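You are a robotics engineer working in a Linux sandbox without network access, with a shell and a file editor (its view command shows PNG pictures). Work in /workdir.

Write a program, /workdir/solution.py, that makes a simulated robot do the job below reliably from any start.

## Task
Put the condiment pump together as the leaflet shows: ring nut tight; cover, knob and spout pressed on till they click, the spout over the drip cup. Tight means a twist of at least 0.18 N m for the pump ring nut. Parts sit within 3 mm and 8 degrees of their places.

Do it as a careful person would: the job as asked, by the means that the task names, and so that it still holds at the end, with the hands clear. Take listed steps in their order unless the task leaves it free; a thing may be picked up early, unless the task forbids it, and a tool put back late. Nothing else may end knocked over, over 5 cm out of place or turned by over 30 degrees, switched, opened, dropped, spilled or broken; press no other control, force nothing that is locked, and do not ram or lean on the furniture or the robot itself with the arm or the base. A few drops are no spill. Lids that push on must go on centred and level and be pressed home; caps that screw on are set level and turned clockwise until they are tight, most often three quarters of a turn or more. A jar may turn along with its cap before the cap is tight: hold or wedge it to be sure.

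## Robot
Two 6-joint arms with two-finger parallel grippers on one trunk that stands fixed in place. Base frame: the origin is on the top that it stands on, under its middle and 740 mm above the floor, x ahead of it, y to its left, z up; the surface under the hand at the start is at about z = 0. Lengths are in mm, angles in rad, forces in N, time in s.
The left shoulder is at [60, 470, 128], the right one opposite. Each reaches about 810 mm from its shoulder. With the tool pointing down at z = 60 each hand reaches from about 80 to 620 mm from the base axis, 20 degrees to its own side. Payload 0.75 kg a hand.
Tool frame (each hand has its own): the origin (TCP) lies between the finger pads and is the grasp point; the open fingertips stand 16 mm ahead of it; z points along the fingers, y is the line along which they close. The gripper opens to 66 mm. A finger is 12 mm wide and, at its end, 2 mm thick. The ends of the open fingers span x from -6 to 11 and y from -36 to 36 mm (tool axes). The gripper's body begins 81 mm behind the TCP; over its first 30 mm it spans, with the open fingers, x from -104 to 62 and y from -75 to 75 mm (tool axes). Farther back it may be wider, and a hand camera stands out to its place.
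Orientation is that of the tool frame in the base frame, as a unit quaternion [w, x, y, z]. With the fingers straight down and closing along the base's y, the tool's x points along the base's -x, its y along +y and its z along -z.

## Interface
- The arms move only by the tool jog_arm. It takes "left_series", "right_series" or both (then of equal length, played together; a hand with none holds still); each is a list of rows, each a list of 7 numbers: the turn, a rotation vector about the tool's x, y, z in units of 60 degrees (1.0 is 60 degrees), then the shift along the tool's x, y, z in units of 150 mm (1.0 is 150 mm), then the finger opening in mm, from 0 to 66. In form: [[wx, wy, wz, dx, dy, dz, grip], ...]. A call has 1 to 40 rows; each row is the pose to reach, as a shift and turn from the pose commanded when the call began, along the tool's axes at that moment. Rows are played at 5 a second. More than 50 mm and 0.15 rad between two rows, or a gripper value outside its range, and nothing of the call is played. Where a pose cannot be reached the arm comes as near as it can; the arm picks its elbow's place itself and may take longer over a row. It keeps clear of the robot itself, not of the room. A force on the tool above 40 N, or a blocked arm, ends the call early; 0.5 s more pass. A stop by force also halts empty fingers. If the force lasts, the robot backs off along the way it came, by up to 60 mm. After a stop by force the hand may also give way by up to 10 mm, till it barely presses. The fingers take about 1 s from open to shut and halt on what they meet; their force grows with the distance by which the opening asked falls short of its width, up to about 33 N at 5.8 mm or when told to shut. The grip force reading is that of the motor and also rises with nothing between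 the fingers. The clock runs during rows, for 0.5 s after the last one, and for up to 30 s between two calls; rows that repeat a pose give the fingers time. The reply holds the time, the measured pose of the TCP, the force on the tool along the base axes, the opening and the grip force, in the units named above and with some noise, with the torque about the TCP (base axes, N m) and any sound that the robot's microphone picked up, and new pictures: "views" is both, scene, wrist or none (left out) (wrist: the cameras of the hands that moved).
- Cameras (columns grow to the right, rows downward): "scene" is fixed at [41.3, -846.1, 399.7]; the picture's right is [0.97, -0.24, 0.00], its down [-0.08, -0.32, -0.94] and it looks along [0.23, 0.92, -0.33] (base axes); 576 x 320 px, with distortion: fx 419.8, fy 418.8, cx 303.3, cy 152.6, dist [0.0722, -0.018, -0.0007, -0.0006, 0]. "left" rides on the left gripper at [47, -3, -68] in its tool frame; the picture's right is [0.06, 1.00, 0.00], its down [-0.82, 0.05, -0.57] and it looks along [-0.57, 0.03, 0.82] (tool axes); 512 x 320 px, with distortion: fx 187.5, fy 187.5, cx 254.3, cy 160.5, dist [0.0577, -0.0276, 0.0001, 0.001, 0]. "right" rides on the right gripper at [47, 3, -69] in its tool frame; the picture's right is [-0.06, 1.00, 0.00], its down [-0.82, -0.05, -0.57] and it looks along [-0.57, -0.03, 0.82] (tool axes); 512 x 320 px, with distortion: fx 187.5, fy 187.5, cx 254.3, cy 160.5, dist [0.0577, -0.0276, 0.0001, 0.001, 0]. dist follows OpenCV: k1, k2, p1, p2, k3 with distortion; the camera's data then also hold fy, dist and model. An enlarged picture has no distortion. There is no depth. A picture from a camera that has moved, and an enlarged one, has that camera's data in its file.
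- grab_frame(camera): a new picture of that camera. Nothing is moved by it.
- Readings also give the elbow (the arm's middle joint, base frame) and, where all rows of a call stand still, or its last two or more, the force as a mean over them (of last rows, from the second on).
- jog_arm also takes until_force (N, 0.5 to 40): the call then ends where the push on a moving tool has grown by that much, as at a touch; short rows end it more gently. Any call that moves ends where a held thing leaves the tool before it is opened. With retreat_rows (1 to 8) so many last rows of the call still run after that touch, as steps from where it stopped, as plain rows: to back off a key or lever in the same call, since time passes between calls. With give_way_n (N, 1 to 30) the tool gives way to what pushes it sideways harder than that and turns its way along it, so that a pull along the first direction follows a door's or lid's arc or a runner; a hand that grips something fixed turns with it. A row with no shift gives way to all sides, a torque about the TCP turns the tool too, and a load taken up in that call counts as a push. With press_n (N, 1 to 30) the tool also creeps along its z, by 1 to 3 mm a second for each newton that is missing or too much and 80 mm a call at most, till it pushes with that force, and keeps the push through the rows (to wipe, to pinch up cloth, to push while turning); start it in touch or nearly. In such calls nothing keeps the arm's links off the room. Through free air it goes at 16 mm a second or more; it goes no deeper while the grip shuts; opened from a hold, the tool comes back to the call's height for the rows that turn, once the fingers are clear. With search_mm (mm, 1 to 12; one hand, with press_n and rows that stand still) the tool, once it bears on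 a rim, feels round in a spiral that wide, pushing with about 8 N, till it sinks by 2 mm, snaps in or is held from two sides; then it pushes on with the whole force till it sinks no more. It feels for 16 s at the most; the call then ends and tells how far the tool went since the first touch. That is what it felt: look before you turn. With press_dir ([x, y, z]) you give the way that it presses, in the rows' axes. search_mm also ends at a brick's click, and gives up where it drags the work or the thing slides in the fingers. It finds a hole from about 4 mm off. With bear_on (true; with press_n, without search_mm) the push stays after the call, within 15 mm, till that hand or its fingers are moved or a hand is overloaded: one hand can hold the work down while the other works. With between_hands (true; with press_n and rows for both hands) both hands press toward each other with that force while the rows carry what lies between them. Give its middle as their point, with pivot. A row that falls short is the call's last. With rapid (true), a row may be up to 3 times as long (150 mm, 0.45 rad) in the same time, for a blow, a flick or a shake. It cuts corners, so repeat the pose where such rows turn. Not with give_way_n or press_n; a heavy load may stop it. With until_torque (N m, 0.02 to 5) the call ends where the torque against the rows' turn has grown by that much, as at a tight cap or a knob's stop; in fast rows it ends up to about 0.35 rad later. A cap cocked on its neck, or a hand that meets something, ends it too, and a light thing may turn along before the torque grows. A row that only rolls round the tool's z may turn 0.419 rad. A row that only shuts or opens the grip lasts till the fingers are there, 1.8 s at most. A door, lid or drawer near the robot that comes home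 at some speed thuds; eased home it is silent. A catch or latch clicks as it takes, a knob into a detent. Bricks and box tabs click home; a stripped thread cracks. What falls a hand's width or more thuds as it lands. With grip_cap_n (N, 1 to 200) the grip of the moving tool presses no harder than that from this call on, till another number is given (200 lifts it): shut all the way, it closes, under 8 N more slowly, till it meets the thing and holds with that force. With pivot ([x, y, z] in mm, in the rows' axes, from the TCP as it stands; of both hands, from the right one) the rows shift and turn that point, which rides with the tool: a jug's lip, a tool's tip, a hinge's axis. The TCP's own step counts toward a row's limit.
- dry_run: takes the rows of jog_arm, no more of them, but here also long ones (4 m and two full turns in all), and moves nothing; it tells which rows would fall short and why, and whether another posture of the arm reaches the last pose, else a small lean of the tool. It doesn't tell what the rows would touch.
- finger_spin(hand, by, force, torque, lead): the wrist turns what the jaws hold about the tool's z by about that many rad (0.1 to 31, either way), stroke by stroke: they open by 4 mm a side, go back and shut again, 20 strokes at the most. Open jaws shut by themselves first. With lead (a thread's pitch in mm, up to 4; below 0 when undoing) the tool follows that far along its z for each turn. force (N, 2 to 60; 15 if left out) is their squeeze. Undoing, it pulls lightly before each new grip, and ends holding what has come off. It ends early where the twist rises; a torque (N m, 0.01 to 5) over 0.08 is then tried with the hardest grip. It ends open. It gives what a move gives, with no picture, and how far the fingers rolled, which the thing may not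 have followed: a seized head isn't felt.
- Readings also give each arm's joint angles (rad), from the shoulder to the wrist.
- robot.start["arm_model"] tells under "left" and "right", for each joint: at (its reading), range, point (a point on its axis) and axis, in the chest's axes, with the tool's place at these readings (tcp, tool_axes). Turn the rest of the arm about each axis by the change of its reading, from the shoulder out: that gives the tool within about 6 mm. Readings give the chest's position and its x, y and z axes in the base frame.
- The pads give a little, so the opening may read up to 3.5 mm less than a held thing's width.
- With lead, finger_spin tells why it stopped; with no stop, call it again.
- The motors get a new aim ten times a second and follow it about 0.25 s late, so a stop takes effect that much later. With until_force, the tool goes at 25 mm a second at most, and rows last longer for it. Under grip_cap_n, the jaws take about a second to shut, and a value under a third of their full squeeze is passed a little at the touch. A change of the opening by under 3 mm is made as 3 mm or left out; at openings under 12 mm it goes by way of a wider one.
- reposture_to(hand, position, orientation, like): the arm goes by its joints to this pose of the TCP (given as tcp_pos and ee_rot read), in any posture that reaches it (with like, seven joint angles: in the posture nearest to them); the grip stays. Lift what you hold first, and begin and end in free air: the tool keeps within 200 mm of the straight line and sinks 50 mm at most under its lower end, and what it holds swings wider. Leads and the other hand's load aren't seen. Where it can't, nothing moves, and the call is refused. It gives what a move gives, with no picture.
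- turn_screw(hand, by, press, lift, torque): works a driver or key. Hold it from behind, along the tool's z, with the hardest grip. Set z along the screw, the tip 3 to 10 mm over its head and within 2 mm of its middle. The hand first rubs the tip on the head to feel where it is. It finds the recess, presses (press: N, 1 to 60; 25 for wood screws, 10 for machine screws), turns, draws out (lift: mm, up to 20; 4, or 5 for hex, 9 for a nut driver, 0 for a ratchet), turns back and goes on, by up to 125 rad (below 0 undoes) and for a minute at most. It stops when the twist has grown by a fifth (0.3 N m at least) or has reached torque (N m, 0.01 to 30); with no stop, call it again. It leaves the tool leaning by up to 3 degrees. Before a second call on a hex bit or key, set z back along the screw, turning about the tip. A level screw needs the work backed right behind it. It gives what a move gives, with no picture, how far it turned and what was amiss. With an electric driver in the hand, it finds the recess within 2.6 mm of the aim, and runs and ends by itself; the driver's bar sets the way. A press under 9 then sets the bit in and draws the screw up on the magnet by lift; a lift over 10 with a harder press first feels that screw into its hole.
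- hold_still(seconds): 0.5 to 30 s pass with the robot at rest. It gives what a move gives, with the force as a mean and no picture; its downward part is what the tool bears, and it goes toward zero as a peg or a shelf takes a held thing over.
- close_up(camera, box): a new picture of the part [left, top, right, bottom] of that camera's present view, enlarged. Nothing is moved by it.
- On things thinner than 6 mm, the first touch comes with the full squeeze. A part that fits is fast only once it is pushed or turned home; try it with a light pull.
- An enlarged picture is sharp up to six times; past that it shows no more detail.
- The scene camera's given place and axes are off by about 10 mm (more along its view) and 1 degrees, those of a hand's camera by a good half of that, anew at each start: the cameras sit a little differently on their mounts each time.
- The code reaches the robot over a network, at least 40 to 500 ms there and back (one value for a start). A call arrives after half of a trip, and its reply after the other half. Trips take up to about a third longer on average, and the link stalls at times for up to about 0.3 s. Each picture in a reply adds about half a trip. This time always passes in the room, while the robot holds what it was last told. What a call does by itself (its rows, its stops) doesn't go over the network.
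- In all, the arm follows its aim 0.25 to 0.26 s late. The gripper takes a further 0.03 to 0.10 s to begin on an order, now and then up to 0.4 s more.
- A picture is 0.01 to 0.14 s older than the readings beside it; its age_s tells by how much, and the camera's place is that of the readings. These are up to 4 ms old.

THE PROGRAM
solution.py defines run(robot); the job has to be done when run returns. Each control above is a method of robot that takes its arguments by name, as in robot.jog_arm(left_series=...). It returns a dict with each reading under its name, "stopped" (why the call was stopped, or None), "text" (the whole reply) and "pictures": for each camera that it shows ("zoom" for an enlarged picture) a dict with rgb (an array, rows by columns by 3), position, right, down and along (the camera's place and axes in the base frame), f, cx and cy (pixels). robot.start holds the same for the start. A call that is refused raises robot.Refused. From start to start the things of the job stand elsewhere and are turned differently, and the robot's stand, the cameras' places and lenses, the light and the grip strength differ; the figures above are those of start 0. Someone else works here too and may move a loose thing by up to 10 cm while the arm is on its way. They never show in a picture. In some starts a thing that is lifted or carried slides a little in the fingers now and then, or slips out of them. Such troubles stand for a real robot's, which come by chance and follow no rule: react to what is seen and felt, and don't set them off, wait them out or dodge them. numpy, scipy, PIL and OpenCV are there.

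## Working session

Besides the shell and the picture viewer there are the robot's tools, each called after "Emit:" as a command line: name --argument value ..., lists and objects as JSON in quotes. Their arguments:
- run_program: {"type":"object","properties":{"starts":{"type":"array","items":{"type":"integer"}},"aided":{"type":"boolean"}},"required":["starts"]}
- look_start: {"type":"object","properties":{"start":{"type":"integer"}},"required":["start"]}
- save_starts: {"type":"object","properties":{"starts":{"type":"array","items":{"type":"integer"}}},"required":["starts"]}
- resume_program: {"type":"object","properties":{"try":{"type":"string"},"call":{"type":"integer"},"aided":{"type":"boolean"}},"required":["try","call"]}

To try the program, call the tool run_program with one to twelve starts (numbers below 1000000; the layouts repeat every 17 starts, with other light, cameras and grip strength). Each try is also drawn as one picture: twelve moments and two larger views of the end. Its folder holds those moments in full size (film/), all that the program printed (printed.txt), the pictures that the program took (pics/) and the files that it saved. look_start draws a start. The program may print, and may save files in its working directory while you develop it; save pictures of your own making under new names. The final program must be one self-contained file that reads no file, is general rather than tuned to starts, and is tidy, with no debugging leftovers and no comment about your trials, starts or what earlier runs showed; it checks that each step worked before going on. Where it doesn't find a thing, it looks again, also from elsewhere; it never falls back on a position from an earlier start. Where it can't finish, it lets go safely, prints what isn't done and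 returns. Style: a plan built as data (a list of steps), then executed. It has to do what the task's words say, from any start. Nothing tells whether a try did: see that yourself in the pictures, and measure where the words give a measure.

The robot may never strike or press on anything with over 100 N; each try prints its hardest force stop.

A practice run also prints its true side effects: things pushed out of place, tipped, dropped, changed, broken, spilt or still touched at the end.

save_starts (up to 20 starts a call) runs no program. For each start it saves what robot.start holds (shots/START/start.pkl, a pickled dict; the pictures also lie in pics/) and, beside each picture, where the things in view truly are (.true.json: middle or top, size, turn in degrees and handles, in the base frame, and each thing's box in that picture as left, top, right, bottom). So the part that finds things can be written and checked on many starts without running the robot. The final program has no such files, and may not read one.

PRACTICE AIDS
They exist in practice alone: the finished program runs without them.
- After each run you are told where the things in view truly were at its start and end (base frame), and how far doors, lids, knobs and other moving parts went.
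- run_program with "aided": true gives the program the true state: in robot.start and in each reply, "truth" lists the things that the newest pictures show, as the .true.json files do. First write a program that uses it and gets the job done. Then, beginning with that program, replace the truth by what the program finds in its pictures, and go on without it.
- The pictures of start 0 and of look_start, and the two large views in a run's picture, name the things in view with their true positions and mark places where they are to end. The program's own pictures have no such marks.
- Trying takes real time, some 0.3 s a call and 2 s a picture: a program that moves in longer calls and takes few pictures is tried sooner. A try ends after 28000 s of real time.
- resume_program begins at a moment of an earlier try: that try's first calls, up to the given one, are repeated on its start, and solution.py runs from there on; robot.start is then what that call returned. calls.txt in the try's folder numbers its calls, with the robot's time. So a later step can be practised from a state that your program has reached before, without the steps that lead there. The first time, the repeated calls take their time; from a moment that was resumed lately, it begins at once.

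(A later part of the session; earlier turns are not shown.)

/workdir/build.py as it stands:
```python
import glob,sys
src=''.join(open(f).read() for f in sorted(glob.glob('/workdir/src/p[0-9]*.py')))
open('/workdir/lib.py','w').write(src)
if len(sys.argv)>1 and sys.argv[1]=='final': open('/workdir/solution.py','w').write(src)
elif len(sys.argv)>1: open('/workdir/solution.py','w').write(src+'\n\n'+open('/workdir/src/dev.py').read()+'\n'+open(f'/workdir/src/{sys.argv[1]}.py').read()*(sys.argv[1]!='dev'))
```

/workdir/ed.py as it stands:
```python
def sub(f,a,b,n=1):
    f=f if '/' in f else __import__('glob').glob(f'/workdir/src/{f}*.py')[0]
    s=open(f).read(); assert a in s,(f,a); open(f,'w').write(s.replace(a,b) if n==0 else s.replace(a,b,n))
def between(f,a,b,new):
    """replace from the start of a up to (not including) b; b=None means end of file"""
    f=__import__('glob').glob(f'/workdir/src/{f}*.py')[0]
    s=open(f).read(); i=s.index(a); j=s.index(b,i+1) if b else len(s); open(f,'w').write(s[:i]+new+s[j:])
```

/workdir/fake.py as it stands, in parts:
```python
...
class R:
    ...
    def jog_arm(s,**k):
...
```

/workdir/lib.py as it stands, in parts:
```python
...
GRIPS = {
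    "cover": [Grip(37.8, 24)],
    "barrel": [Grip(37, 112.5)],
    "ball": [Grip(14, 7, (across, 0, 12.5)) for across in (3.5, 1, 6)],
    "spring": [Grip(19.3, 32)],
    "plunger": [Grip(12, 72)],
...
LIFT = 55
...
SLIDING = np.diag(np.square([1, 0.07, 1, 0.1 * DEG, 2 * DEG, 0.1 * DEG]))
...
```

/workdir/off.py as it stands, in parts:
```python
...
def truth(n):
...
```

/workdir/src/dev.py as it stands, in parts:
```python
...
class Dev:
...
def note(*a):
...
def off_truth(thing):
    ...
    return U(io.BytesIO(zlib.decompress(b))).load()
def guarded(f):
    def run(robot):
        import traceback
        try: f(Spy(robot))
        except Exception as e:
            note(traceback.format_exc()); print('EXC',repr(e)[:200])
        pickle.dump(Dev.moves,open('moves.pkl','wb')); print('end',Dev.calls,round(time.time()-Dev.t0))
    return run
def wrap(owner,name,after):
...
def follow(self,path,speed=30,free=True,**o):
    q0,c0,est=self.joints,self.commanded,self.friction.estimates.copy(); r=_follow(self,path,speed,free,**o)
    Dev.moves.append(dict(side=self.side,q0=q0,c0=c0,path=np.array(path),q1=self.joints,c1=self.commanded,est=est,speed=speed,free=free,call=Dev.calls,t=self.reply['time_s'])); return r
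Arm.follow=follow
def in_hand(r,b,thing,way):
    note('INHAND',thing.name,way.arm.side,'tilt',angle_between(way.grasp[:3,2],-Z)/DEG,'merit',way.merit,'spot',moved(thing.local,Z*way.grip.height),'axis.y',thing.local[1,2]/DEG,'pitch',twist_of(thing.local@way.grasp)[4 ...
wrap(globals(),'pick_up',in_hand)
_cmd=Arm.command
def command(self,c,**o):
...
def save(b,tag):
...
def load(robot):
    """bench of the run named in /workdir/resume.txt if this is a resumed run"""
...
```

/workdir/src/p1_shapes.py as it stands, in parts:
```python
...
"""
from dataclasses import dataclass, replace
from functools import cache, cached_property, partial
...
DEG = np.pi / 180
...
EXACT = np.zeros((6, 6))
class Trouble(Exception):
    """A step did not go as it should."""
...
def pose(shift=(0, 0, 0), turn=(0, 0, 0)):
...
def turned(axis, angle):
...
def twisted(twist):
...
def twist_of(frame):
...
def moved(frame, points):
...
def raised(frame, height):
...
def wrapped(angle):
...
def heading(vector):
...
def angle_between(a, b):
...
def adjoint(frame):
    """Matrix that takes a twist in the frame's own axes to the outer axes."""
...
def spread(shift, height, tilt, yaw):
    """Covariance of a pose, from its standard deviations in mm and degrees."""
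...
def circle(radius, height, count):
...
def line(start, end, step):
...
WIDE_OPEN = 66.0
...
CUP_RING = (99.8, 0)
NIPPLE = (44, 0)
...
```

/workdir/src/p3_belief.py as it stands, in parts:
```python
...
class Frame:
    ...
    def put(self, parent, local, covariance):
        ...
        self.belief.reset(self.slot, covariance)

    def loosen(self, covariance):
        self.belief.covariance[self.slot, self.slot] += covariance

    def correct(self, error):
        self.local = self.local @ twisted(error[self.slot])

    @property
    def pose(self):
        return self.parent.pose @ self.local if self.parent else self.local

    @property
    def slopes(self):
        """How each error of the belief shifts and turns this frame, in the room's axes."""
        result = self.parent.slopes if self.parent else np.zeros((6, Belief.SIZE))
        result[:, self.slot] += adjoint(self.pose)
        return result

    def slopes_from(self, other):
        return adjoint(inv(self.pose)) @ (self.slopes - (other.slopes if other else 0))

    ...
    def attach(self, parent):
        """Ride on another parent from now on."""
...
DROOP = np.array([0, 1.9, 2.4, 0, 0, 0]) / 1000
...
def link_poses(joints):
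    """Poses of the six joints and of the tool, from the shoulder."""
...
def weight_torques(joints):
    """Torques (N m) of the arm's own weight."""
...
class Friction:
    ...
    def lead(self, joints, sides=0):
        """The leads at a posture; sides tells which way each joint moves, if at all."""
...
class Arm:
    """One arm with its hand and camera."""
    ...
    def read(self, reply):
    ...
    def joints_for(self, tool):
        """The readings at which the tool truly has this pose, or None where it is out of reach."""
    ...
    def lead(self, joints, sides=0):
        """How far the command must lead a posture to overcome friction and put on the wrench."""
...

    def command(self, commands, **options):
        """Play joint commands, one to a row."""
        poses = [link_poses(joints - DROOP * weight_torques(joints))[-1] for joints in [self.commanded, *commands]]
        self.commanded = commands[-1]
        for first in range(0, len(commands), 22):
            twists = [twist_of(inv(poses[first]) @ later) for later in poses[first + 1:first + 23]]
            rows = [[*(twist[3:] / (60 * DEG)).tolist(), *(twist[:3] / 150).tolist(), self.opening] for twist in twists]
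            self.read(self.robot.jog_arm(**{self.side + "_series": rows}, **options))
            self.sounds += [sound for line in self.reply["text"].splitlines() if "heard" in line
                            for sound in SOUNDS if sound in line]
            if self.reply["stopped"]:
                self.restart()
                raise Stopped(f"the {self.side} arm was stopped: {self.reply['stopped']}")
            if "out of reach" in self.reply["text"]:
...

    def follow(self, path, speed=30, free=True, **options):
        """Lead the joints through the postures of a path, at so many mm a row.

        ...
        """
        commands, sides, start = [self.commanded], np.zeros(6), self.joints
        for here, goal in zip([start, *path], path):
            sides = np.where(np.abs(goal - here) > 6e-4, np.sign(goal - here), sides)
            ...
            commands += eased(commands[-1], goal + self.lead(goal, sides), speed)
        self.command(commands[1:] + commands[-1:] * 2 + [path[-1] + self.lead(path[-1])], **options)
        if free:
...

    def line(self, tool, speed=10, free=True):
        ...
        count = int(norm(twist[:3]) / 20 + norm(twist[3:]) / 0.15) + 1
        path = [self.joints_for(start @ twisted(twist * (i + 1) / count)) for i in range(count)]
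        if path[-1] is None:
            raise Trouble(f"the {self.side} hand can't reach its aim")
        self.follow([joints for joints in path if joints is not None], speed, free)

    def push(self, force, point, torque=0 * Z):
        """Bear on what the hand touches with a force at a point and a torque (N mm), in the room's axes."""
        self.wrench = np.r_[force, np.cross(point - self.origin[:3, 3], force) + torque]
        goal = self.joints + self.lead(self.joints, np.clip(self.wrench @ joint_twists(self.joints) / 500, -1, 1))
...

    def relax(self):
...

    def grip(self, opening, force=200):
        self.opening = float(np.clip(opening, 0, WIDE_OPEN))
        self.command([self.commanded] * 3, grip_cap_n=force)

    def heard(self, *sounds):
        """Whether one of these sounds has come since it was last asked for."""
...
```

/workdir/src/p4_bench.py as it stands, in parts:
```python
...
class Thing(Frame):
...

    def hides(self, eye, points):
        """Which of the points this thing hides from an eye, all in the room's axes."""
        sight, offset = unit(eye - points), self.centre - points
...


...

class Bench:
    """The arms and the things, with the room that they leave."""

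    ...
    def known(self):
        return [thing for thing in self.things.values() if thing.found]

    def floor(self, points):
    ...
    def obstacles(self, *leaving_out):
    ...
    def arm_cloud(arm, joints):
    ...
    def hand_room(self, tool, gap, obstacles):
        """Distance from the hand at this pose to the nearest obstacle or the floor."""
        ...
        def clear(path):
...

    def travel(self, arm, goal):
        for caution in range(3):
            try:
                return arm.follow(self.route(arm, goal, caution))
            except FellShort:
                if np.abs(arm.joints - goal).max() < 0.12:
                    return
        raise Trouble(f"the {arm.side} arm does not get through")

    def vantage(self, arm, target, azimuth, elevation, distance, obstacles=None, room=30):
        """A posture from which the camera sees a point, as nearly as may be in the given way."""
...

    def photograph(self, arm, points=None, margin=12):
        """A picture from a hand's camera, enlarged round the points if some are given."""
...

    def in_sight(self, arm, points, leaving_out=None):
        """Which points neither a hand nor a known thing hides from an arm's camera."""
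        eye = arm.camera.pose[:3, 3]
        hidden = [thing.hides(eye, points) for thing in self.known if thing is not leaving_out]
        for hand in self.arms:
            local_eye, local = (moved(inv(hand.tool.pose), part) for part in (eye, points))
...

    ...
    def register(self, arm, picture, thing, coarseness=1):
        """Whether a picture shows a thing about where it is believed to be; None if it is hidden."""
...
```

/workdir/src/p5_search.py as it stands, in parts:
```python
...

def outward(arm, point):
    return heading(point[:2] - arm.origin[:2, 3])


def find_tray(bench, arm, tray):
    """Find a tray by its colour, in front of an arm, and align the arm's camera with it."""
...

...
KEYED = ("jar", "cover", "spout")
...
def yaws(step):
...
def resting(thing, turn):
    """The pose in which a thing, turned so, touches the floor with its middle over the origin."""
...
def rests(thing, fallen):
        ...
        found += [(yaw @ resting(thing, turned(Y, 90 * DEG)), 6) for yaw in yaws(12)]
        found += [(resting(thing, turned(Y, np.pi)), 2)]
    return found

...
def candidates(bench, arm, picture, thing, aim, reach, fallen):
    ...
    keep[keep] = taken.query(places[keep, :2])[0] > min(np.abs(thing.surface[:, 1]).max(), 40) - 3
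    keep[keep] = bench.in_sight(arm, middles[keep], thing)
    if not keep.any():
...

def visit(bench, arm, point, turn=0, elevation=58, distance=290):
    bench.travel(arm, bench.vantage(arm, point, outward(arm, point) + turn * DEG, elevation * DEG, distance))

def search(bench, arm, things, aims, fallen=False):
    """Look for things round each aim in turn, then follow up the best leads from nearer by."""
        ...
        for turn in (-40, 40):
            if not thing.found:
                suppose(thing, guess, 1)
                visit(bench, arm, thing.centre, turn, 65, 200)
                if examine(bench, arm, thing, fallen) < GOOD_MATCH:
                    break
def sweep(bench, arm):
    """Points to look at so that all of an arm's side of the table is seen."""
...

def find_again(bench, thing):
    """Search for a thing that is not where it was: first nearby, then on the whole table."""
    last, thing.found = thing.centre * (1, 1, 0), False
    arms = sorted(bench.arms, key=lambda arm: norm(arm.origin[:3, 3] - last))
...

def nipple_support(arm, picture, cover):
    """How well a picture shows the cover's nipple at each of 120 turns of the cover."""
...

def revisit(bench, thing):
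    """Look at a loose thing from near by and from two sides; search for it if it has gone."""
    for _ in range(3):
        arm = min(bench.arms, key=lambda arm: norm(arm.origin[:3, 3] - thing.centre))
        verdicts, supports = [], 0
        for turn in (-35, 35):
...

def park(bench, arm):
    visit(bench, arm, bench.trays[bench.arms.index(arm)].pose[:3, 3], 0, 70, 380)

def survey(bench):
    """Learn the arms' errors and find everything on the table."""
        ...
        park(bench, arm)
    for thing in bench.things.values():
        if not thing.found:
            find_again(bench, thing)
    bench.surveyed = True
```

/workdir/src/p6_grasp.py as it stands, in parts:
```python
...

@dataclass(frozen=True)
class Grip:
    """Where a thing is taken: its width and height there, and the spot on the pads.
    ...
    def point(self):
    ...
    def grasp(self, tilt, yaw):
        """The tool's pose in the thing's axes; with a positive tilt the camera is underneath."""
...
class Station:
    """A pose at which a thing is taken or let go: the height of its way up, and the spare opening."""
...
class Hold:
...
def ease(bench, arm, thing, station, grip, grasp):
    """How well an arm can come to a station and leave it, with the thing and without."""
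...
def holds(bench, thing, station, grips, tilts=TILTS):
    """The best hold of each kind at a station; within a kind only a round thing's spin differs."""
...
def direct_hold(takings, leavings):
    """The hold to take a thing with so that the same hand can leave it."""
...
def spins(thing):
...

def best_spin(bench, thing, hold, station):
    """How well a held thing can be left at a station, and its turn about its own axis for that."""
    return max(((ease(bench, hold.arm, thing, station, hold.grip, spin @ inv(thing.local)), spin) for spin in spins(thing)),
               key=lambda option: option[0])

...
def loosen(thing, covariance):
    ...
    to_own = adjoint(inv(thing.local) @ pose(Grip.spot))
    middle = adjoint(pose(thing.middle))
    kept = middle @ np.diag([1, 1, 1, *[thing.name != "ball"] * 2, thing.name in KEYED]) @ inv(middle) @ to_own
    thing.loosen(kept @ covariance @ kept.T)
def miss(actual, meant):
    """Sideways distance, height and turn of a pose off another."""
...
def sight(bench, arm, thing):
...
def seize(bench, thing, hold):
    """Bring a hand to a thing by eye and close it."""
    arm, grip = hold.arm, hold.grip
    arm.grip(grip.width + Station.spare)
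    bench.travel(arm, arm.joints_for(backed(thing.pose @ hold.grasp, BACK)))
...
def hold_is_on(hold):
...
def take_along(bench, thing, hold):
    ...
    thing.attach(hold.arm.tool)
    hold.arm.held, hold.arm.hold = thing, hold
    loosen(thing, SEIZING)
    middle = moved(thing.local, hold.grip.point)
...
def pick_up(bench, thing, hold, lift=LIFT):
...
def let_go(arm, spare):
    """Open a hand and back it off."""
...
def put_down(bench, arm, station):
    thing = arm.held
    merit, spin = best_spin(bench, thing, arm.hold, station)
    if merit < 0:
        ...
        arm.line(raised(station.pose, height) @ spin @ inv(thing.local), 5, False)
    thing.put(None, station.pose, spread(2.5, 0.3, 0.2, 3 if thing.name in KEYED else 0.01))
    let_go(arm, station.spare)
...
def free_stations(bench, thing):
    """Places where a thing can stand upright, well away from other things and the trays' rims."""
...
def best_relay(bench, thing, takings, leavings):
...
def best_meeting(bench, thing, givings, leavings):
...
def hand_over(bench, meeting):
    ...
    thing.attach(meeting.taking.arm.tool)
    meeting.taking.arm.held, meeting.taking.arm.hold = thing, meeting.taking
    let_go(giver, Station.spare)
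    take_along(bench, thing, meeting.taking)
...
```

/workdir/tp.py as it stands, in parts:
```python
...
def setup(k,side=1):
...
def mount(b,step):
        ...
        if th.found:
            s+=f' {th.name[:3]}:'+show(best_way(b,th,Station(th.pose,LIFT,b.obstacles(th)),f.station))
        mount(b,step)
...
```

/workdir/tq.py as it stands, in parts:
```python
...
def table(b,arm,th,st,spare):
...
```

```bash
cd /workdir && cat > src/p7_fit.py <<'EOF'


# ---------------------------------------------------------------- putting a part on

@dataclass(frozen=True)
class Gate:
    """A point of a mate that a part must get past, and the height on the part that meets it."""
    mate: str
    point: tuple
    height: float = 0


@dataclass(frozen=True)
class Step:
    """A part goes through gates to its seat on a base; the hand lets go so far above that seat."""
    action: callable
    part: str
    gates: tuple
    base: str
    seat: tuple
    drop: float = 0
    spare: float = 10


HOVER = 14
EASY = 6
GROPING = np.vstack([np.zeros((3, 3)), circle(1.3, 0, 5)[0], circle(2.6, 0, 8)[0]])


class Fitting:
    """The work on one step, with an arm that works and one that watches."""

    def __init__(self, bench, step):
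        self.bench, self.step = bench, step
        self.part, self.base, self.jar = (bench.things[name] for name in (step.part, step.base, "jar"))
        self.mates = [bench.things[name] for name in dict.fromkeys(gate.mate for gate in step.gates)]
        self.arm, self.spin = bench.arms[0], np.eye(4)

    @property
    def watcher(self):
        return self.bench.other(self.arm)

    def upright(self, point):
        """The part's pose when its foot is at a point."""
        result = self.jar.pose @ self.spin
        result[:3, 3] = point
        return result

    @property
    def seat(self):
        return self.upright(moved(self.base.pose, self.step.seat))

    def entry(self, gate):
        return self.upright(moved(self.bench.things[gate.mate].pose, gate.point) - Z * gate.height)

    @property
    def hover(self):
        return raised(self.entry(self.step.gates[0]), HOVER)

    @property
    def mouth(self):
        return moved(self.mates[0].pose, self.step.gates[0].point)

    @property
    def station(self):
        end = raised(self.seat, self.step.drop)
        return Station(end, self.bench.obstacles(self.part), max(self.hover[2, 3] - end[2, 3], 30), self.step.spare)

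    @property
    def engaged(self):
        """Whether the part is in its gates or right over them."""
        aside, above, _ = miss(self.part.pose, self.hover)
        return aside < 6 and above < 8

    def tool_for(self, part_pose):
        return part_pose @ inv(self.part.local)

    def move(self, part_pose, speed=10, free=True):
        self.arm.line(self.tool_for(part_pose), speed, free)

    def look(self, slip=0.2):
        """Let both cameras see the part and its mates; gives the things that were seen."""
        if self.arm.held:
            loosen(self.part, slip ** 2 * SLIDING)
        points = np.vstack([mate.cloud for mate in self.mates])
        near = (points[:, 2] > self.mouth[2] - 30) & (norm(points - self.mouth, axis=1) < 65)
        seen = set()
        for arm in (self.watcher, self.arm):
            picture = self.bench.photograph(arm, np.vstack([points[near], self.part.cloud]))
            seen |= {thing for thing in (*self.mates, self.part) if self.bench.register(arm, picture, thing)}
        return seen

    def keep_sight(self, slip=0.2):
        """Look, and search more widely for a part that has slid in the fingers."""
        if not any(self.part in self.look(allowance) for allowance in (slip, 3, 7)):
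            raise Trouble(f"the {self.part.name} does not show in the hand")

    def post_watcher(self, tools):
        """Bring the idle arm to where it sees the place from the side; whether the jar is still there."""
        bench, watcher = self.bench, self.watcher
        clouds = [bench.arm_cloud(self.arm, joints) for joints in
                  [self.arm.joints, *(self.arm.joints_for(tool) for tool in tools)] if joints is not None]
        watcher.grip(WIDE_OPEN)
        bench.travel(watcher, bench.vantage(watcher, self.mouth + 5 * Z, outward(watcher, self.mouth), 25 * DEG, 220,
                                            np.vstack(clouds)))
        return sight(bench, watcher, self.jar) is not False

    def fetch(self):
        """Take up the part, if need be by way of the other arm."""
        bench, part, grips = self.bench, self.part, GRIPS[self.part.name]
        revisit(bench, part)
        self.spin = np.eye(4)
        source = Station(part.pose, bench.obstacles(part), max(LIFT, self.station.lift * self.engaged))
        takings = holds(bench, part, source, grips + HANDLES.get(part.name, []))
        leavings = holds(bench, part, self.station, grips)
        direct = direct_hold(takings, leavings)
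        to_beat = direct.merit + 0.7 if direct else 0
        if to_beat < EASY:
            relay = best_relay(bench, part, takings, leavings) if part.name != "spout" else None
            if relay and relay.merit > to_beat:
                pick_up(bench, part, relay.hold, source.lift)
                put_down(bench, relay.hold.arm, relay.station)
                return self.fetch()
            meeting = best_meeting(bench, part, takings.values(), leavings)
            if meeting and meeting.merit > to_beat:
                pick_up(bench, part, meeting.hold, source.lift)
                return hand_over(bench, meeting)
        if not direct:
            raise Trouble(f"no grasp takes the {part.name} to its place")
        pick_up(bench, part, direct, source.lift)

    def bring(self):
        """Bring the part to just over its first gate."""
        if not any(arm.held for arm in self.bench.arms):
            self.fetch()
        self.arm = next(arm for arm in self.bench.arms if arm.held)
        self.spin = np.eye(4)
        merit, self.spin = best_spin(self.bench, self.part, self.arm.hold, self.station, spins(self.part))
        if merit < 0:
            set_aside(self.bench, self.arm)
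            raise Trouble(f"the {self.part.name} has to be taken anew")
        if not self.post_watcher([self.tool_for(self.station.pose), self.tool_for(self.hover)]):
            revisit(self.bench, self.jar)
            raise Trouble("the jar has moved")
        self.bench.travel(self.arm, self.arm.joints_for(self.tool_for(self.hover)))
        self.keep_sight(3)
        self.move(raised(self.hover, -HOVER / 2))
        self.keep_sight(0.5)

    def steer(self, aim, within):
        for _ in range(8):
            aside, above, tilt = miss(self.part.pose, aim)
            if aside < within and abs(above) < 2 and tilt < 1 * DEG:
                return
            self.move(aim)

    def pass_gate(self, gate):
        """Lower the part past a gate; where it lands on the rim, lift it and try anew."""
        for offset in GROPING:
            self.steer(pose(offset + 4 * Z) @ self.entry(gate), 1.0)
            self.move(pose(offset - 6 * Z) @ self.entry(gate), 3, False)
            self.keep_sight()
            if miss(self.part.pose, self.entry(gate))[1] < -2.5:
                return
        raise Trouble(f"the {self.part.name} does not go past the {gate.mate}")

    def enter(self):
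        """Lower the part through its gates to its station."""
        for gate in self.step.gates:
            self.pass_gate(gate)
        for _ in range(3):
            if miss(self.part.pose, self.station.pose)[1] < 1.5:
                return
            self.move(self.station.pose, 5, False)
            self.keep_sight()

    def suppose_seated(self):
        self.part.put(self.base, inv(self.base.pose) @ self.seat, spread(1, 2.5, 1.5, 3 if self.part.name in KEYED else 0.01))

    def release(self):
        self.suppose_seated()
        let_go(self.arm, self.step.spare)

    def confirm(self):
        """Check by eye that the part is on its seat."""
        self.suppose_seated()
        if self.part not in self.look():
            revisit(self.bench, self.part)
        aside, above, turn = miss(self.part.pose, self.seat)
        if max(aside, abs(above)) > 2.3 or turn > 6 * DEG:
            raise Trouble(f"the {self.part.name} is not on its seat")
        self.part.attach(self.base)

    def recover(self):
        """After trouble: see whether the part is still held, and get the hands clear."""
        for arm in self.bench.arms:
            if arm.held:
                arm.grip(0)
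                arm.relax()
                if hold_is_on(arm.hold):
                    arm.line(raised(arm.tool.pose, max(self.hover[2, 3] - self.part.pose[2, 3], 0) * self.engaged), free=False)
                    continue
                arm.held = None
                if self.engaged:
                    self.suppose_seated()
                else:
                    self.part.put(None, pose(self.part.centre * (1, 1, 0)), EXACT)
                    self.part.found = False
            if arm.hold and self.bench.hand_room(arm.tool.pose, arm.gap, self.bench.obstacles()) < 12:
                let_go(arm, self.step.spare)
EOF
cat > src/p8_finish.py <<'EOF'


# ---------------------------------------------------------------- the kinds of step

def set_in(fit):
    fit.bring()
    fit.enter()
    fit.release()
    fit.confirm()


def drop_in(fit):
    """Let a part fall down the barrel."""
    if fit.part.parent is fit.base:
        return
    fit.bring()
    if fit.station.pose[2, 3] < fit.mouth[2] - 5:
        fit.enter()
    else:
        fit.steer(fit.station.pose, 1.2)
        fit.keep_sight()
        if miss(fit.part.pose, fit.station.pose)[0] > 3:
            raise Trouble(f"the {fit.part.name} is not over the barrel")
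    fit.release()


def press(arm, point, forces):
    """Press ever harder; whether something clicked home."""
    for force in forces:
        if arm.heard("snap", "click"):
            return True
        arm.push(-Z * force, point)
    return arm.heard("snap", "click")


def press_on(fit):
    fit.bring()
    fit.arm.heard("snap", "click")
    fit.enter()
    if not press(fit.arm, fit.part.pose[:3, 3], (8, 12, 16, 20, 24, 28)):
        raise Trouble(f"the {fit.part.name} did not click")
    fit.release()
    fit.confirm()


PITCH = 3
TIGHT = 0.33


def swing(bench, nut):
    """The hold and the grasps of the most upright wide stroke round a nut, clockwise."""
    grip, station = GRIPS[nut.name][0], Station(pose(nut.pose[:3, 3]), bench.obstacles(nut), 12, 13)
    options = []
    for arm, tilt, middle in product(bench.arms, (0, 6, 12, 18, 24, 30), (0, -20, 20)):
        grasps = [grip.grasp(tilt, outward(arm, nut.centre) / DEG + middle + yaw) for yaw in range(60, -61, -10)]
        worst = min(ease(bench, arm, nut, station, grip, grasp) for grasp in grasps[::2])
        if worst > 0:
            options.append((Hold(worst - 0.1 * tilt, arm, grip, grasps[0]), grasps))
    if not options:
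        raise Trouble("no hand can turn the nut")
    return max(options, key=lambda option: option[0].merit)


def stroke(fit):
    """Turn the gripped nut in short steps, pressing down so that the jar stays; whether it got tight."""
    arm, nut, left = fit.arm, fit.part, 120
    arm.push(-12 * Z, nut.centre)
    while left > 0:
        angle = min(left, 20 if miss(nut.pose, fit.seat)[1] > 1.2 else 6)
        left -= angle
        fit.move(pose(nut.pose[:3, 3], -Z * angle * DEG) @ pose(-nut.pose[:3, 3]) @ nut.pose, 20, False)
        if arm.heard("pop") and not press(arm, nut.centre, (16, 20, 24, 28)):
            raise Trouble("the cover has come off")
        if arm.reply[arm.side + "_wrist_torque"][2] > TIGHT:
            return True
    return False


def screw_tight(fit):
    bench, nut = fit.bench, fit.part
    hold, grasps = swing(bench, nut)
    arm = fit.arm = hold.arm
    if not fit.post_watcher([pose(nut.pose[:3, 3]) @ grasp for grasp in grasps[::3]]):
        revisit(bench, fit.jar)
        raise Trouble("the jar has moved")
    arm.hold = hold
    arm.grip(hold.grip.width + 13)
    bench.travel(arm, arm.joints_for(pose(nut.pose[:3, 3] + 12 * Z) @ grasps[0]))
    for _ in range(14):
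        if nut not in fit.look():
            raise Trouble("the nut does not show")
        for _ in range(4):
            aside, above, _ = miss(arm.tool.pose, pose(nut.pose[:3, 3]) @ grasps[0])
            if aside > 1 or abs(above) > 2:
                arm.line(pose(nut.pose[:3, 3]) @ grasps[0])
        arm.grip(0)
        if not hold_is_on(hold):
            raise Trouble("the fingers missed the nut")
        local, start = nut.local, arm.tool.pose
        nut.attach(arm.tool)
        try:
            tight = stroke(fit)
        finally:
            turn = wrapped(heading(start[:3, 1]) - heading(arm.tool.pose[:3, 1]))
            nut.put(fit.base, raised(local, -PITCH * turn / (2 * np.pi)), spread(0.3, 0.3, 0.2, 0.01))
            fit.jar.loosen(spread(2, 0, 0, 3))
        if tight:
            let_go(arm, 13)
            return fit.confirm()
        arm.relax()
        arm.grip(hold.grip.width + 13)
        arm.follow([arm.joints_for(pose(nut.pose[:3, 3]) @ grasp) for grasp in grasps[::-1]], 20)
    raise Trouble("the nut does not get tight")


# ---------------------------------------------------------------- the plan

TIP, SHOULDER, MOUTH = (0, 0, 90), (0, 0, 79), (0, 0, 115)
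PLAN = [
    Step(press_on, "cover", (Gate("jar", (0, 0, 112)),), "jar", (0, 0, 104)),
    Step(set_in, "barrel", (Gate("cover", (0, 0, 32.2)),), "cover", (0, 0, -72.8), drop=1.5),
    Step(drop_in, "ball", (Gate("barrel", MOUTH),), "barrel", (0, 0, 2.5), drop=112.5),
    Step(drop_in, "spring", (Gate("barrel", MOUTH),), "barrel", (0, 0, 22), drop=73),
    Step(set_in, "plunger", (Gate("barrel", MOUTH),), "barrel", (0, 0, 77), drop=1),
    Step(set_in, "nut", (Gate("plunger", TIP, 21), Gate("plunger", SHOULDER, 21), Gate("barrel", MOUTH)),
         "barrel", (0, 0, 104), drop=0.5),
    Step(screw_tight, "nut", (Gate("plunger", TIP), Gate("cover", (0, 0, 32.2))), "barrel", (0, 0, 95)),
    Step(set_in, "collar", (Gate("plunger", TIP), Gate("plunger", SHOULDER)), "nut", (0, 0, 25), drop=1),
    Step(press_on, "knob", (Gate("plunger", TIP),), "plunger", (0, 0, 79.5)),
    Step(set_in, "cup", (Gate("jar", (*CUP_RING, 18)),), "jar", (*CUP_RING, 12), drop=0.5),
    Step(press_on, "spout", (Gate("cover", (*NIPPLE, 24.4)),), "cover", (*NIPPLE, 12.2), spare=6),
]
TRIES = 6


def carry_out(bench, step):
    fit = Fitting(bench, step)
    for _ in range(TRIES):
        try:
            return step.action(fit)
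        except Trouble as trouble:
            print(f"{step.part}: {trouble}")
            with suppress(Trouble):
                fit.recover()
    raise Trouble(f"giving up on the {step.part}")


def leave(bench):
    """Put down what is still held, and take the hands away."""
    for arm in bench.arms:
        try:
            if arm.held:
                set_aside(bench, arm)
            bench.park(arm)
        except Trouble as trouble:
            print(f"The {arm.side} arm stays where it is: {trouble}")


def run(robot):
    bench, to_do = Bench(robot), list(PLAN)
    try:
        survey(bench)
        while to_do:
            carry_out(bench, to_do[0])
            to_do.pop(0)
        print("The pump is together.")
    except Trouble as trouble:
        print(f"Stopped, {trouble}. Not done:", ", ".join(f"{step.action.__name__} {step.part}" for step in to_do))
    leave(bench)
EOF
cat > /tmp/e.py <<'EOF'
from ed import *
sub('p1','from dataclasses','from contextlib import suppress\nfrom dataclasses')
sub('p6','def best_spin(bench, thing, hold, station):','def best_spin(bench, thing, hold, station, turns):')
sub('p6','for spin in spins(thing)),\n','for spin in turns),\n')
sub('p6','best_spin(bench, thing, arm.hold, station)','best_spin(bench, thing, arm.hold, station, yaws(15))')
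sub('p6','thing.put(None, station.pose, spread','thing.put(None, station.pose @ spin, spread')
sub('p6','*[thing.name != "ball"] * 2, thing.name in KEYED])','tilting, tilting, thing.name in KEYED])')
sub('p6','    middle = adjoint(pose(thing.middle))\n','    middle, tilting = adjoint(pose(thing.middle)), {"ball": 0, "spring": 0.4}.get(thing.name, 1)\n')
sub('p6','    arm, grip = hold.arm, hold.grip\n    arm.grip(grip.width + Station.spare)','    arm, hold.arm.hold = hold.arm, hold\n    arm.grip(hold.grip.width + Station.spare)')
sub('p6','    hold.arm.held, hold.arm.hold = thing, hold\n','    hold.arm.held = thing\n')
sub('p6','    meeting.taking.arm.held, meeting.taking.arm.hold = thing, meeting.taking\n','    meeting.taking.arm.held = thing\n')
sub('p6','''@dataclass
class Relay:''','''def set_aside(bench, arm):
    """Stand what a hand holds on a free place near its tray."""
    tray = bench.trays[bench.arms.index(arm)]
    for station in sorted(free_stations(bench, arm.held), key=lambda station: miss(station.pose, tray.pose)[0]):
        if best_spin(bench, arm.held, arm.hold, station, yaws(30))[0] > 4:
            return put_down(bench, arm, station)
    raise Trouble(f"there is no place for the {arm.held.name}")


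@dataclass
class Relay:''')
# bench
sub('p4','''        return [thing for thing in self.things.values() if thing.found]
''','''        return [thing for thing in self.things.values() if thing.found and thing.carrier.found]
''')
sub('p4','''    def hides(self, eye, points):
        """Which of''','''    @property
    def carrier(self):
        """The lowest of the things that this one is mounted on."""
        return self.parent.carrier if isinstance(self.parent, Thing) else self

    def hides(self, eye, points):
        """Which of''')
sub('p4','''        hidden = [thing.hides(eye, points) for thing in self.known if thing is not leaving_out]
''','''        hidden = [thing.hides(eye, points) for thing in self.things.values()
                  if thing.found and thing is not leaving_out and (thing.carrier.found or thing.carrier is leaving_out)]
''')
sub('p4','''    def travel(self, arm, goal):
''','''    def travel(self, arm, goal):
        if goal is None:
            raise Trouble(f"the {arm.side} hand can't reach its aim")
        other = self.other(arm)
        if not other.held and cKDTree(self.arm_cloud(arm, goal)).query(self.arm_cloud(other, other.joints))[0].min() < 20:
            self.park(other)
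''')
sub('p4','''    def photograph(self''','''    def visit(self, arm, point, turn=0, elevation=58, distance=290):
        self.travel(arm, self.vantage(arm, point, outward(arm, point) + turn * DEG, elevation * DEG, distance))

    def park(self, arm):
        self.visit(arm, np.array([320, 0.65 * arm.origin[1, 3], 0]), 0, 70, 380)

    def photograph(self''')
sub('p4','class Bench:','''def outward(arm, point):
    return heading(point[:2] - arm.origin[:2, 3])


class Bench:''')
between('p5','def outward(','def find_tray','')
between('p5','def visit(','def search','')
between('p5','def park(','def survey','')
s=open('/workdir/src/p5_search.py').read()
s=s.replace('visit(bench, arm,','bench.visit(arm,').replace('rebench.visit(','revisit(bench, ').replace('park(bench, arm)','bench.park(arm)')
s=s.replace('bench.in_sight(arm, middles[keep], thing)','bench.in_sight(arm, middles[keep])')
s=s.replace('''        found += [(resting(thing, turned(Y, np.pi)), 2)]
''','''        found += [(resting(thing, turned(Y, np.pi)), 2)] * (thing.name in ("nut", "knob", "cup"))
''')
open('/workdir/src/p5_search.py','w').write(s)
between('p5','def find_again(','def nipple_support','''def free_arms(bench, point):
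    """The arms that hold nothing, the nearer to a point first."""
    return sorted((arm for arm in bench.arms if not arm.held), key=lambda arm: norm(arm.origin[:3, 3] - point))


def find_again(bench, thing):
    """Search for a thing that is not where it was: first nearby, then on the whole table."""
    last, thing.found = thing.centre * (1, 1, 0), False
    arms = free_arms(bench, last)
    search(bench, arms[0], [thing], [last + shift for shift in (0, 70 * Y, -70 * Y, 60 * X, -70 * X)], True)
    for arm in arms:
        search(bench, arm, [thing], sweep(bench, arm) + [X * x + 0.12 * Y * arm.origin[1, 3] for x in (230, 400)], True)
    if not thing.found:
        raise Trouble(f"the {thing.name} is nowhere to be seen")


''')
sub('p5','''        arm = min(bench.arms, key=lambda arm: norm(arm.origin[:3, 3] - thing.centre))
        verdicts''','''        if not thing.found:
            find_again(bench, thing)
        arm = free_arms(bench, thing.centre)[0]
        verdicts''')
sub('p5','''            find_again(bench, thing)
            continue
''','''            thing.found = False
            continue
''')
sub('p5','''    for thing in bench.things.values():
        if not thing.found:
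            find_again(bench, thing)
''','''    for thing in bench.things.values():
        if not thing.found:
            find_again(bench, thing)
''')
sub('p3','''            self.read(self.robot.jog_arm(**{self.side + "_series": rows}, **options))
''','''            try:
                self.read(self.robot.jog_arm(**{self.side + "_series": rows}, **options))
            except self.robot.Refused as refusal:
                self.commanded = [start, *commands][first]
                raise Trouble(f"the robot refused a move: {refusal}") from refusal
''')
sub('p3','''        poses = [link_poses(joints - DROOP * weight_torques(joints))[-1] for joints in [self.commanded, *commands]]
        self.commanded = commands[-1]
''','''        start, self.commanded = self.commanded, commands[-1]
        poses = [link_poses(joints - DROOP * weight_torques(joints))[-1] for joints in [start, *commands]]
''')
sub('p3','''        commands, sides, start = [self.commanded], np.zeros(6), self.joints
''','''        if path[-1] is None:
            raise Trouble(f"the {self.side} hand can't reach its aim")
        path = [joints for joints in path if joints is not None]
        commands, sides, start = [self.commanded], np.zeros(6), self.joints
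''')
between('p3','        path = [self.joints_for(start @ twisted','    def push','''        self.follow([self.joints_for(start @ twisted(twist * (i + 1) / count)) for i in range(count)], speed, free)

''')
sub('p3','def follow(self, path, speed=30, free=True, **options):','def follow(self, path, speed=30, free=True):')
sub('p3','self.lead(path[-1])], **options)','self.lead(path[-1])])')
sub('p3','''    def grip(self, opening, force=200):
        self.opening = float(np.clip(opening, 0, WIDE_OPEN))
        self.command([self.commanded] * 3, grip_cap_n=force)
''','''    def grip(self, opening):
        self.opening = float(np.clip(opening, 0, WIDE_OPEN))
        self.command([self.commanded] * 3)
''')
sub('p3','def command(self, commands, **options):','def command(self, commands):')
sub('p3',': rows}, **options))',': rows}))')
sub('p3','def push(self, force, point, torque=0 * Z):','def push(self, force, point):')
sub('p3','with a force at a point and a torque (N mm), in the room','with a force at a point, both in the room')
sub('p3',', force) + torque]',', force)]')
D='/workdir/src/dev.py'
between('dev','def in_hand(','_cmd=Arm.command','''def in_hand(r,b,thing,hold,*a):
    note('INHAND',thing.name,hold.arm.side,'tilt',angle_between(hold.arm.tool.pose[:3,2],-Z)/DEG,'merit',hold.merit,'spot',moved(thing.local,hold.grip.point),'turn',twist_of(thing.local@hold.grasp)[3:]/DEG,'gap',hold.arm.gap)
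wrap(globals(),'pick_up',in_hand)
wrap(globals(),'hand_over',lambda r,b,m: in_hand(r,b,m.taking.arm.held,m.taking))
''')
sub(D,"path=np.array(path)","path=np.array([p for p in path if p is not None])")
sub(D,"def guarded(f):","_run=run\ndef guarded(f):")
EOF
python /tmp/e.py; grep -n "visit(" src/p5_search.py | cut -c1-120
cat > src/x7.py <<'EOF'
def rel(f,txt=''):
    t=Dev.truth.get(f.part.name,{}); note('REL',txt,f.part.name,twist_of(inv(f.seat)@f.part.pose)*[1,1,1,57.3,57.3,57.3],t.get('foot_top_z'),t.get('tilt'),'age',Dev.calls-t.get('call',0))
wrap(Fitting,'look',lambda r,f,*a: rel(f,','.join(sorted(t.name for t in r))))
wrap(globals(),'swing',lambda r,*a: note('SWING',r[0].arm.side,angle_between(r[1][0][:3,2],-Z)/DEG))
for _n in('direct_hold','best_relay','best_meeting'):
    wrap(globals(),_n,lambda r,*a,_n=_n: note('PLAN',_n,r and r.merit) if _n!='direct_hold' or (len(a[0])>16 and len(a[1])>16) else None)
_print=print
def print(*a):
    note('SAY',*a); _print(*a)
_recover=Fitting.recover
def recover(self):
    import traceback
    note('WHERE',' < '.join(f.name for f in traceback.extract_tb(sys.exc_info()[2])[::-1] if f.name not in('g','f')))
    try: _recover(self)
    except Trouble as e: note('RECOVER FAILED',e); raise
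    finally: note('RECOVERED',[a.held and a.held.name for a in self.bench.arms],off_truth(self.part))
Fitting.recover=recover
def tag_of(step): return 'tight' if step.action is screw_tight else step.part
@guarded
def run(robot):
    b,tag=load(robot)
    if b is None:
        b=Bench(robot); survey(b); save(b,'survey'); tag='survey'
        for t in b.things.values(): note('FOUND',t.name,off_truth(t))
    names=['survey']+[tag_of(s) for s in PLAN]
    try:
        for step in PLAN[names.index(tag):]:
            note('STEP',tag_of(step)); carry_out(b,step); save(b,tag_of(step))
        print('DONE')
    except Trouble as e: print('FAILED',e)
    leave(b)
EOF
python build.py x7 && python -c "import solution" && cat > tp2.py <<'EOF'
from tp import *
def sh(h): return f'{h.arm.side[0]}{h.merit:.1f}' if h else 'NONE'
for k in map(int,sys.argv[1:]):
  for side in (1,-1):
    b,T=setup(k,side); s=f'{k:2d}'; t=time.time(); lying='spout' in T and T['spout']['tilt']>30
    if side<0 and not lying: continue
    for step in PLAN:
        f=Fitting(b,step); th=f.part
        if th.found and step.action is not screw_tight and (side>0 or th.name=='spout'):
            tk=holds(b,th,Station(th.pose,b.obstacles(th)),GRIPS[th.name]+HANDLES.get(th.name,[])); lv=holds(b,th,f.station,GRIPS[th.name])
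            d=direct_hold(tk,lv); s+=f' {th.name[:3]}:'+sh(d)
            if not d or d.merit+.7<EASY:
                t1=time.time()
                if th.name!='spout':
                    r=best_relay(b,th,tk,lv); s+=f'(relay {r and (round(r.merit,1),r.station.pose[:2,3].tolist())}'
                else:
                    m=best_meeting(b,th,tk.values(),lv); s+=f'(meet {m and (round(m.merit,1),sh(m.hold),sh(m.taking))}'
                s+=f' {time.time()-t1:.0f}s)'
        mount(b,step)
    print(s.replace('np.float64',''),round(time.time()-t),flush=True)
EOF
(timeout 500 python tp2.py 0 1 5 7 > /tmp/a.txt 2>&1 &) ; timeout 500 python tp2.py 9 10 11 16 > /tmp/b.txt 2>&1; sleep 10; cat /tmp/a.txt /tmp/b.txt
```

```text
172:        bench.visit(arm, aim)
181:                bench.visit(arm, thing.centre, turn, 65, 200)
219:def revisit(bench, thing):
227:            bench.visit(arm, thing.centre, turn, 60, 170 + thing.radius)
260:            bench.visit(arm, jar.centre, turn, 45)
 0 cov:l9.3 bar:l9.5 spr:l9.4 plu:r9.5 nut:r9.4 col:r9.3 kno:r9.4 cup:r4.9(relay ((7.3), [220.0, -100.0]) 41s) spo:NONE(meet ((7.3), 'r9.5', 'l6.8') 7s) 128
 1 cov:l7.1 bar:l8.7 bal:l7.5 spr:l8.9 plu:r9.7 nut:r9.5 col:r9.4 kno:r9.4 cup:r7.8 spo:r4.3(meet ((6.9), 'r7.8', 'l6.6') 8s) 88
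 1 spo:NONE(meet None 1s) 9
 5 cov:l8.5 bar:l9.5 bal:l7.1 spr:l9.4 plu:r9.5 nut:r9.4 col:r9.3 kno:r9.4 cup:r7.2 spo:NONE(meet ((7.3), 'r9.5', 'l6.8') 7s) 83
 7 cov:l9.3 bar:l9.7 bal:l8.6 spr:l9.4 plu:r8.7 nut:r8.7 col:r8.3 kno:r8.6 cup:r7.0 spo:r5.8 82
 9 cov:l7.5 bar:l8.8 bal:l7.9 spr:l8.9 plu:r9.6 nut:r9.4 col:r9.4 kno:r9.4 cup:r7.3 spo:NONE(meet ((6.5), 'r6.2', 'l6.6') 6s) 93
 9 spo:NONE(meet ((6.4), 'r7.6', 'l5.9') 6s) 13
10 cov:l8.8 bar:l9.6 bal:l8.9 spr:l9.4 plu:r9.5 nut:r8.3 col:r9.0 kno:r9.1 cup:r8.2 spo:r6.5 76
10 spo:NONE(meet ((6.9), 'r8.4', 'l6.6') 7s) 14
11 cov:l9.4 bar:l9.7 spr:l9.4 plu:r9.1 nut:r9.2 col:r8.9 kno:r9.1 cup:r6.8 spo:NONE(meet ((7.2), 'r9.5', 'l6.7') 5s) 73
16 cov:l8.9 bar:l9.6 spr:l9.3 plu:r9.3 nut:r9.4 col:r9.3 kno:r9.2 cup:r4.8(relay ((7.6), [245.0, -100.0]) 43s) spo:NONE(meet ((7.3), 'r9.5', 'l6.9') 8s) 120
```

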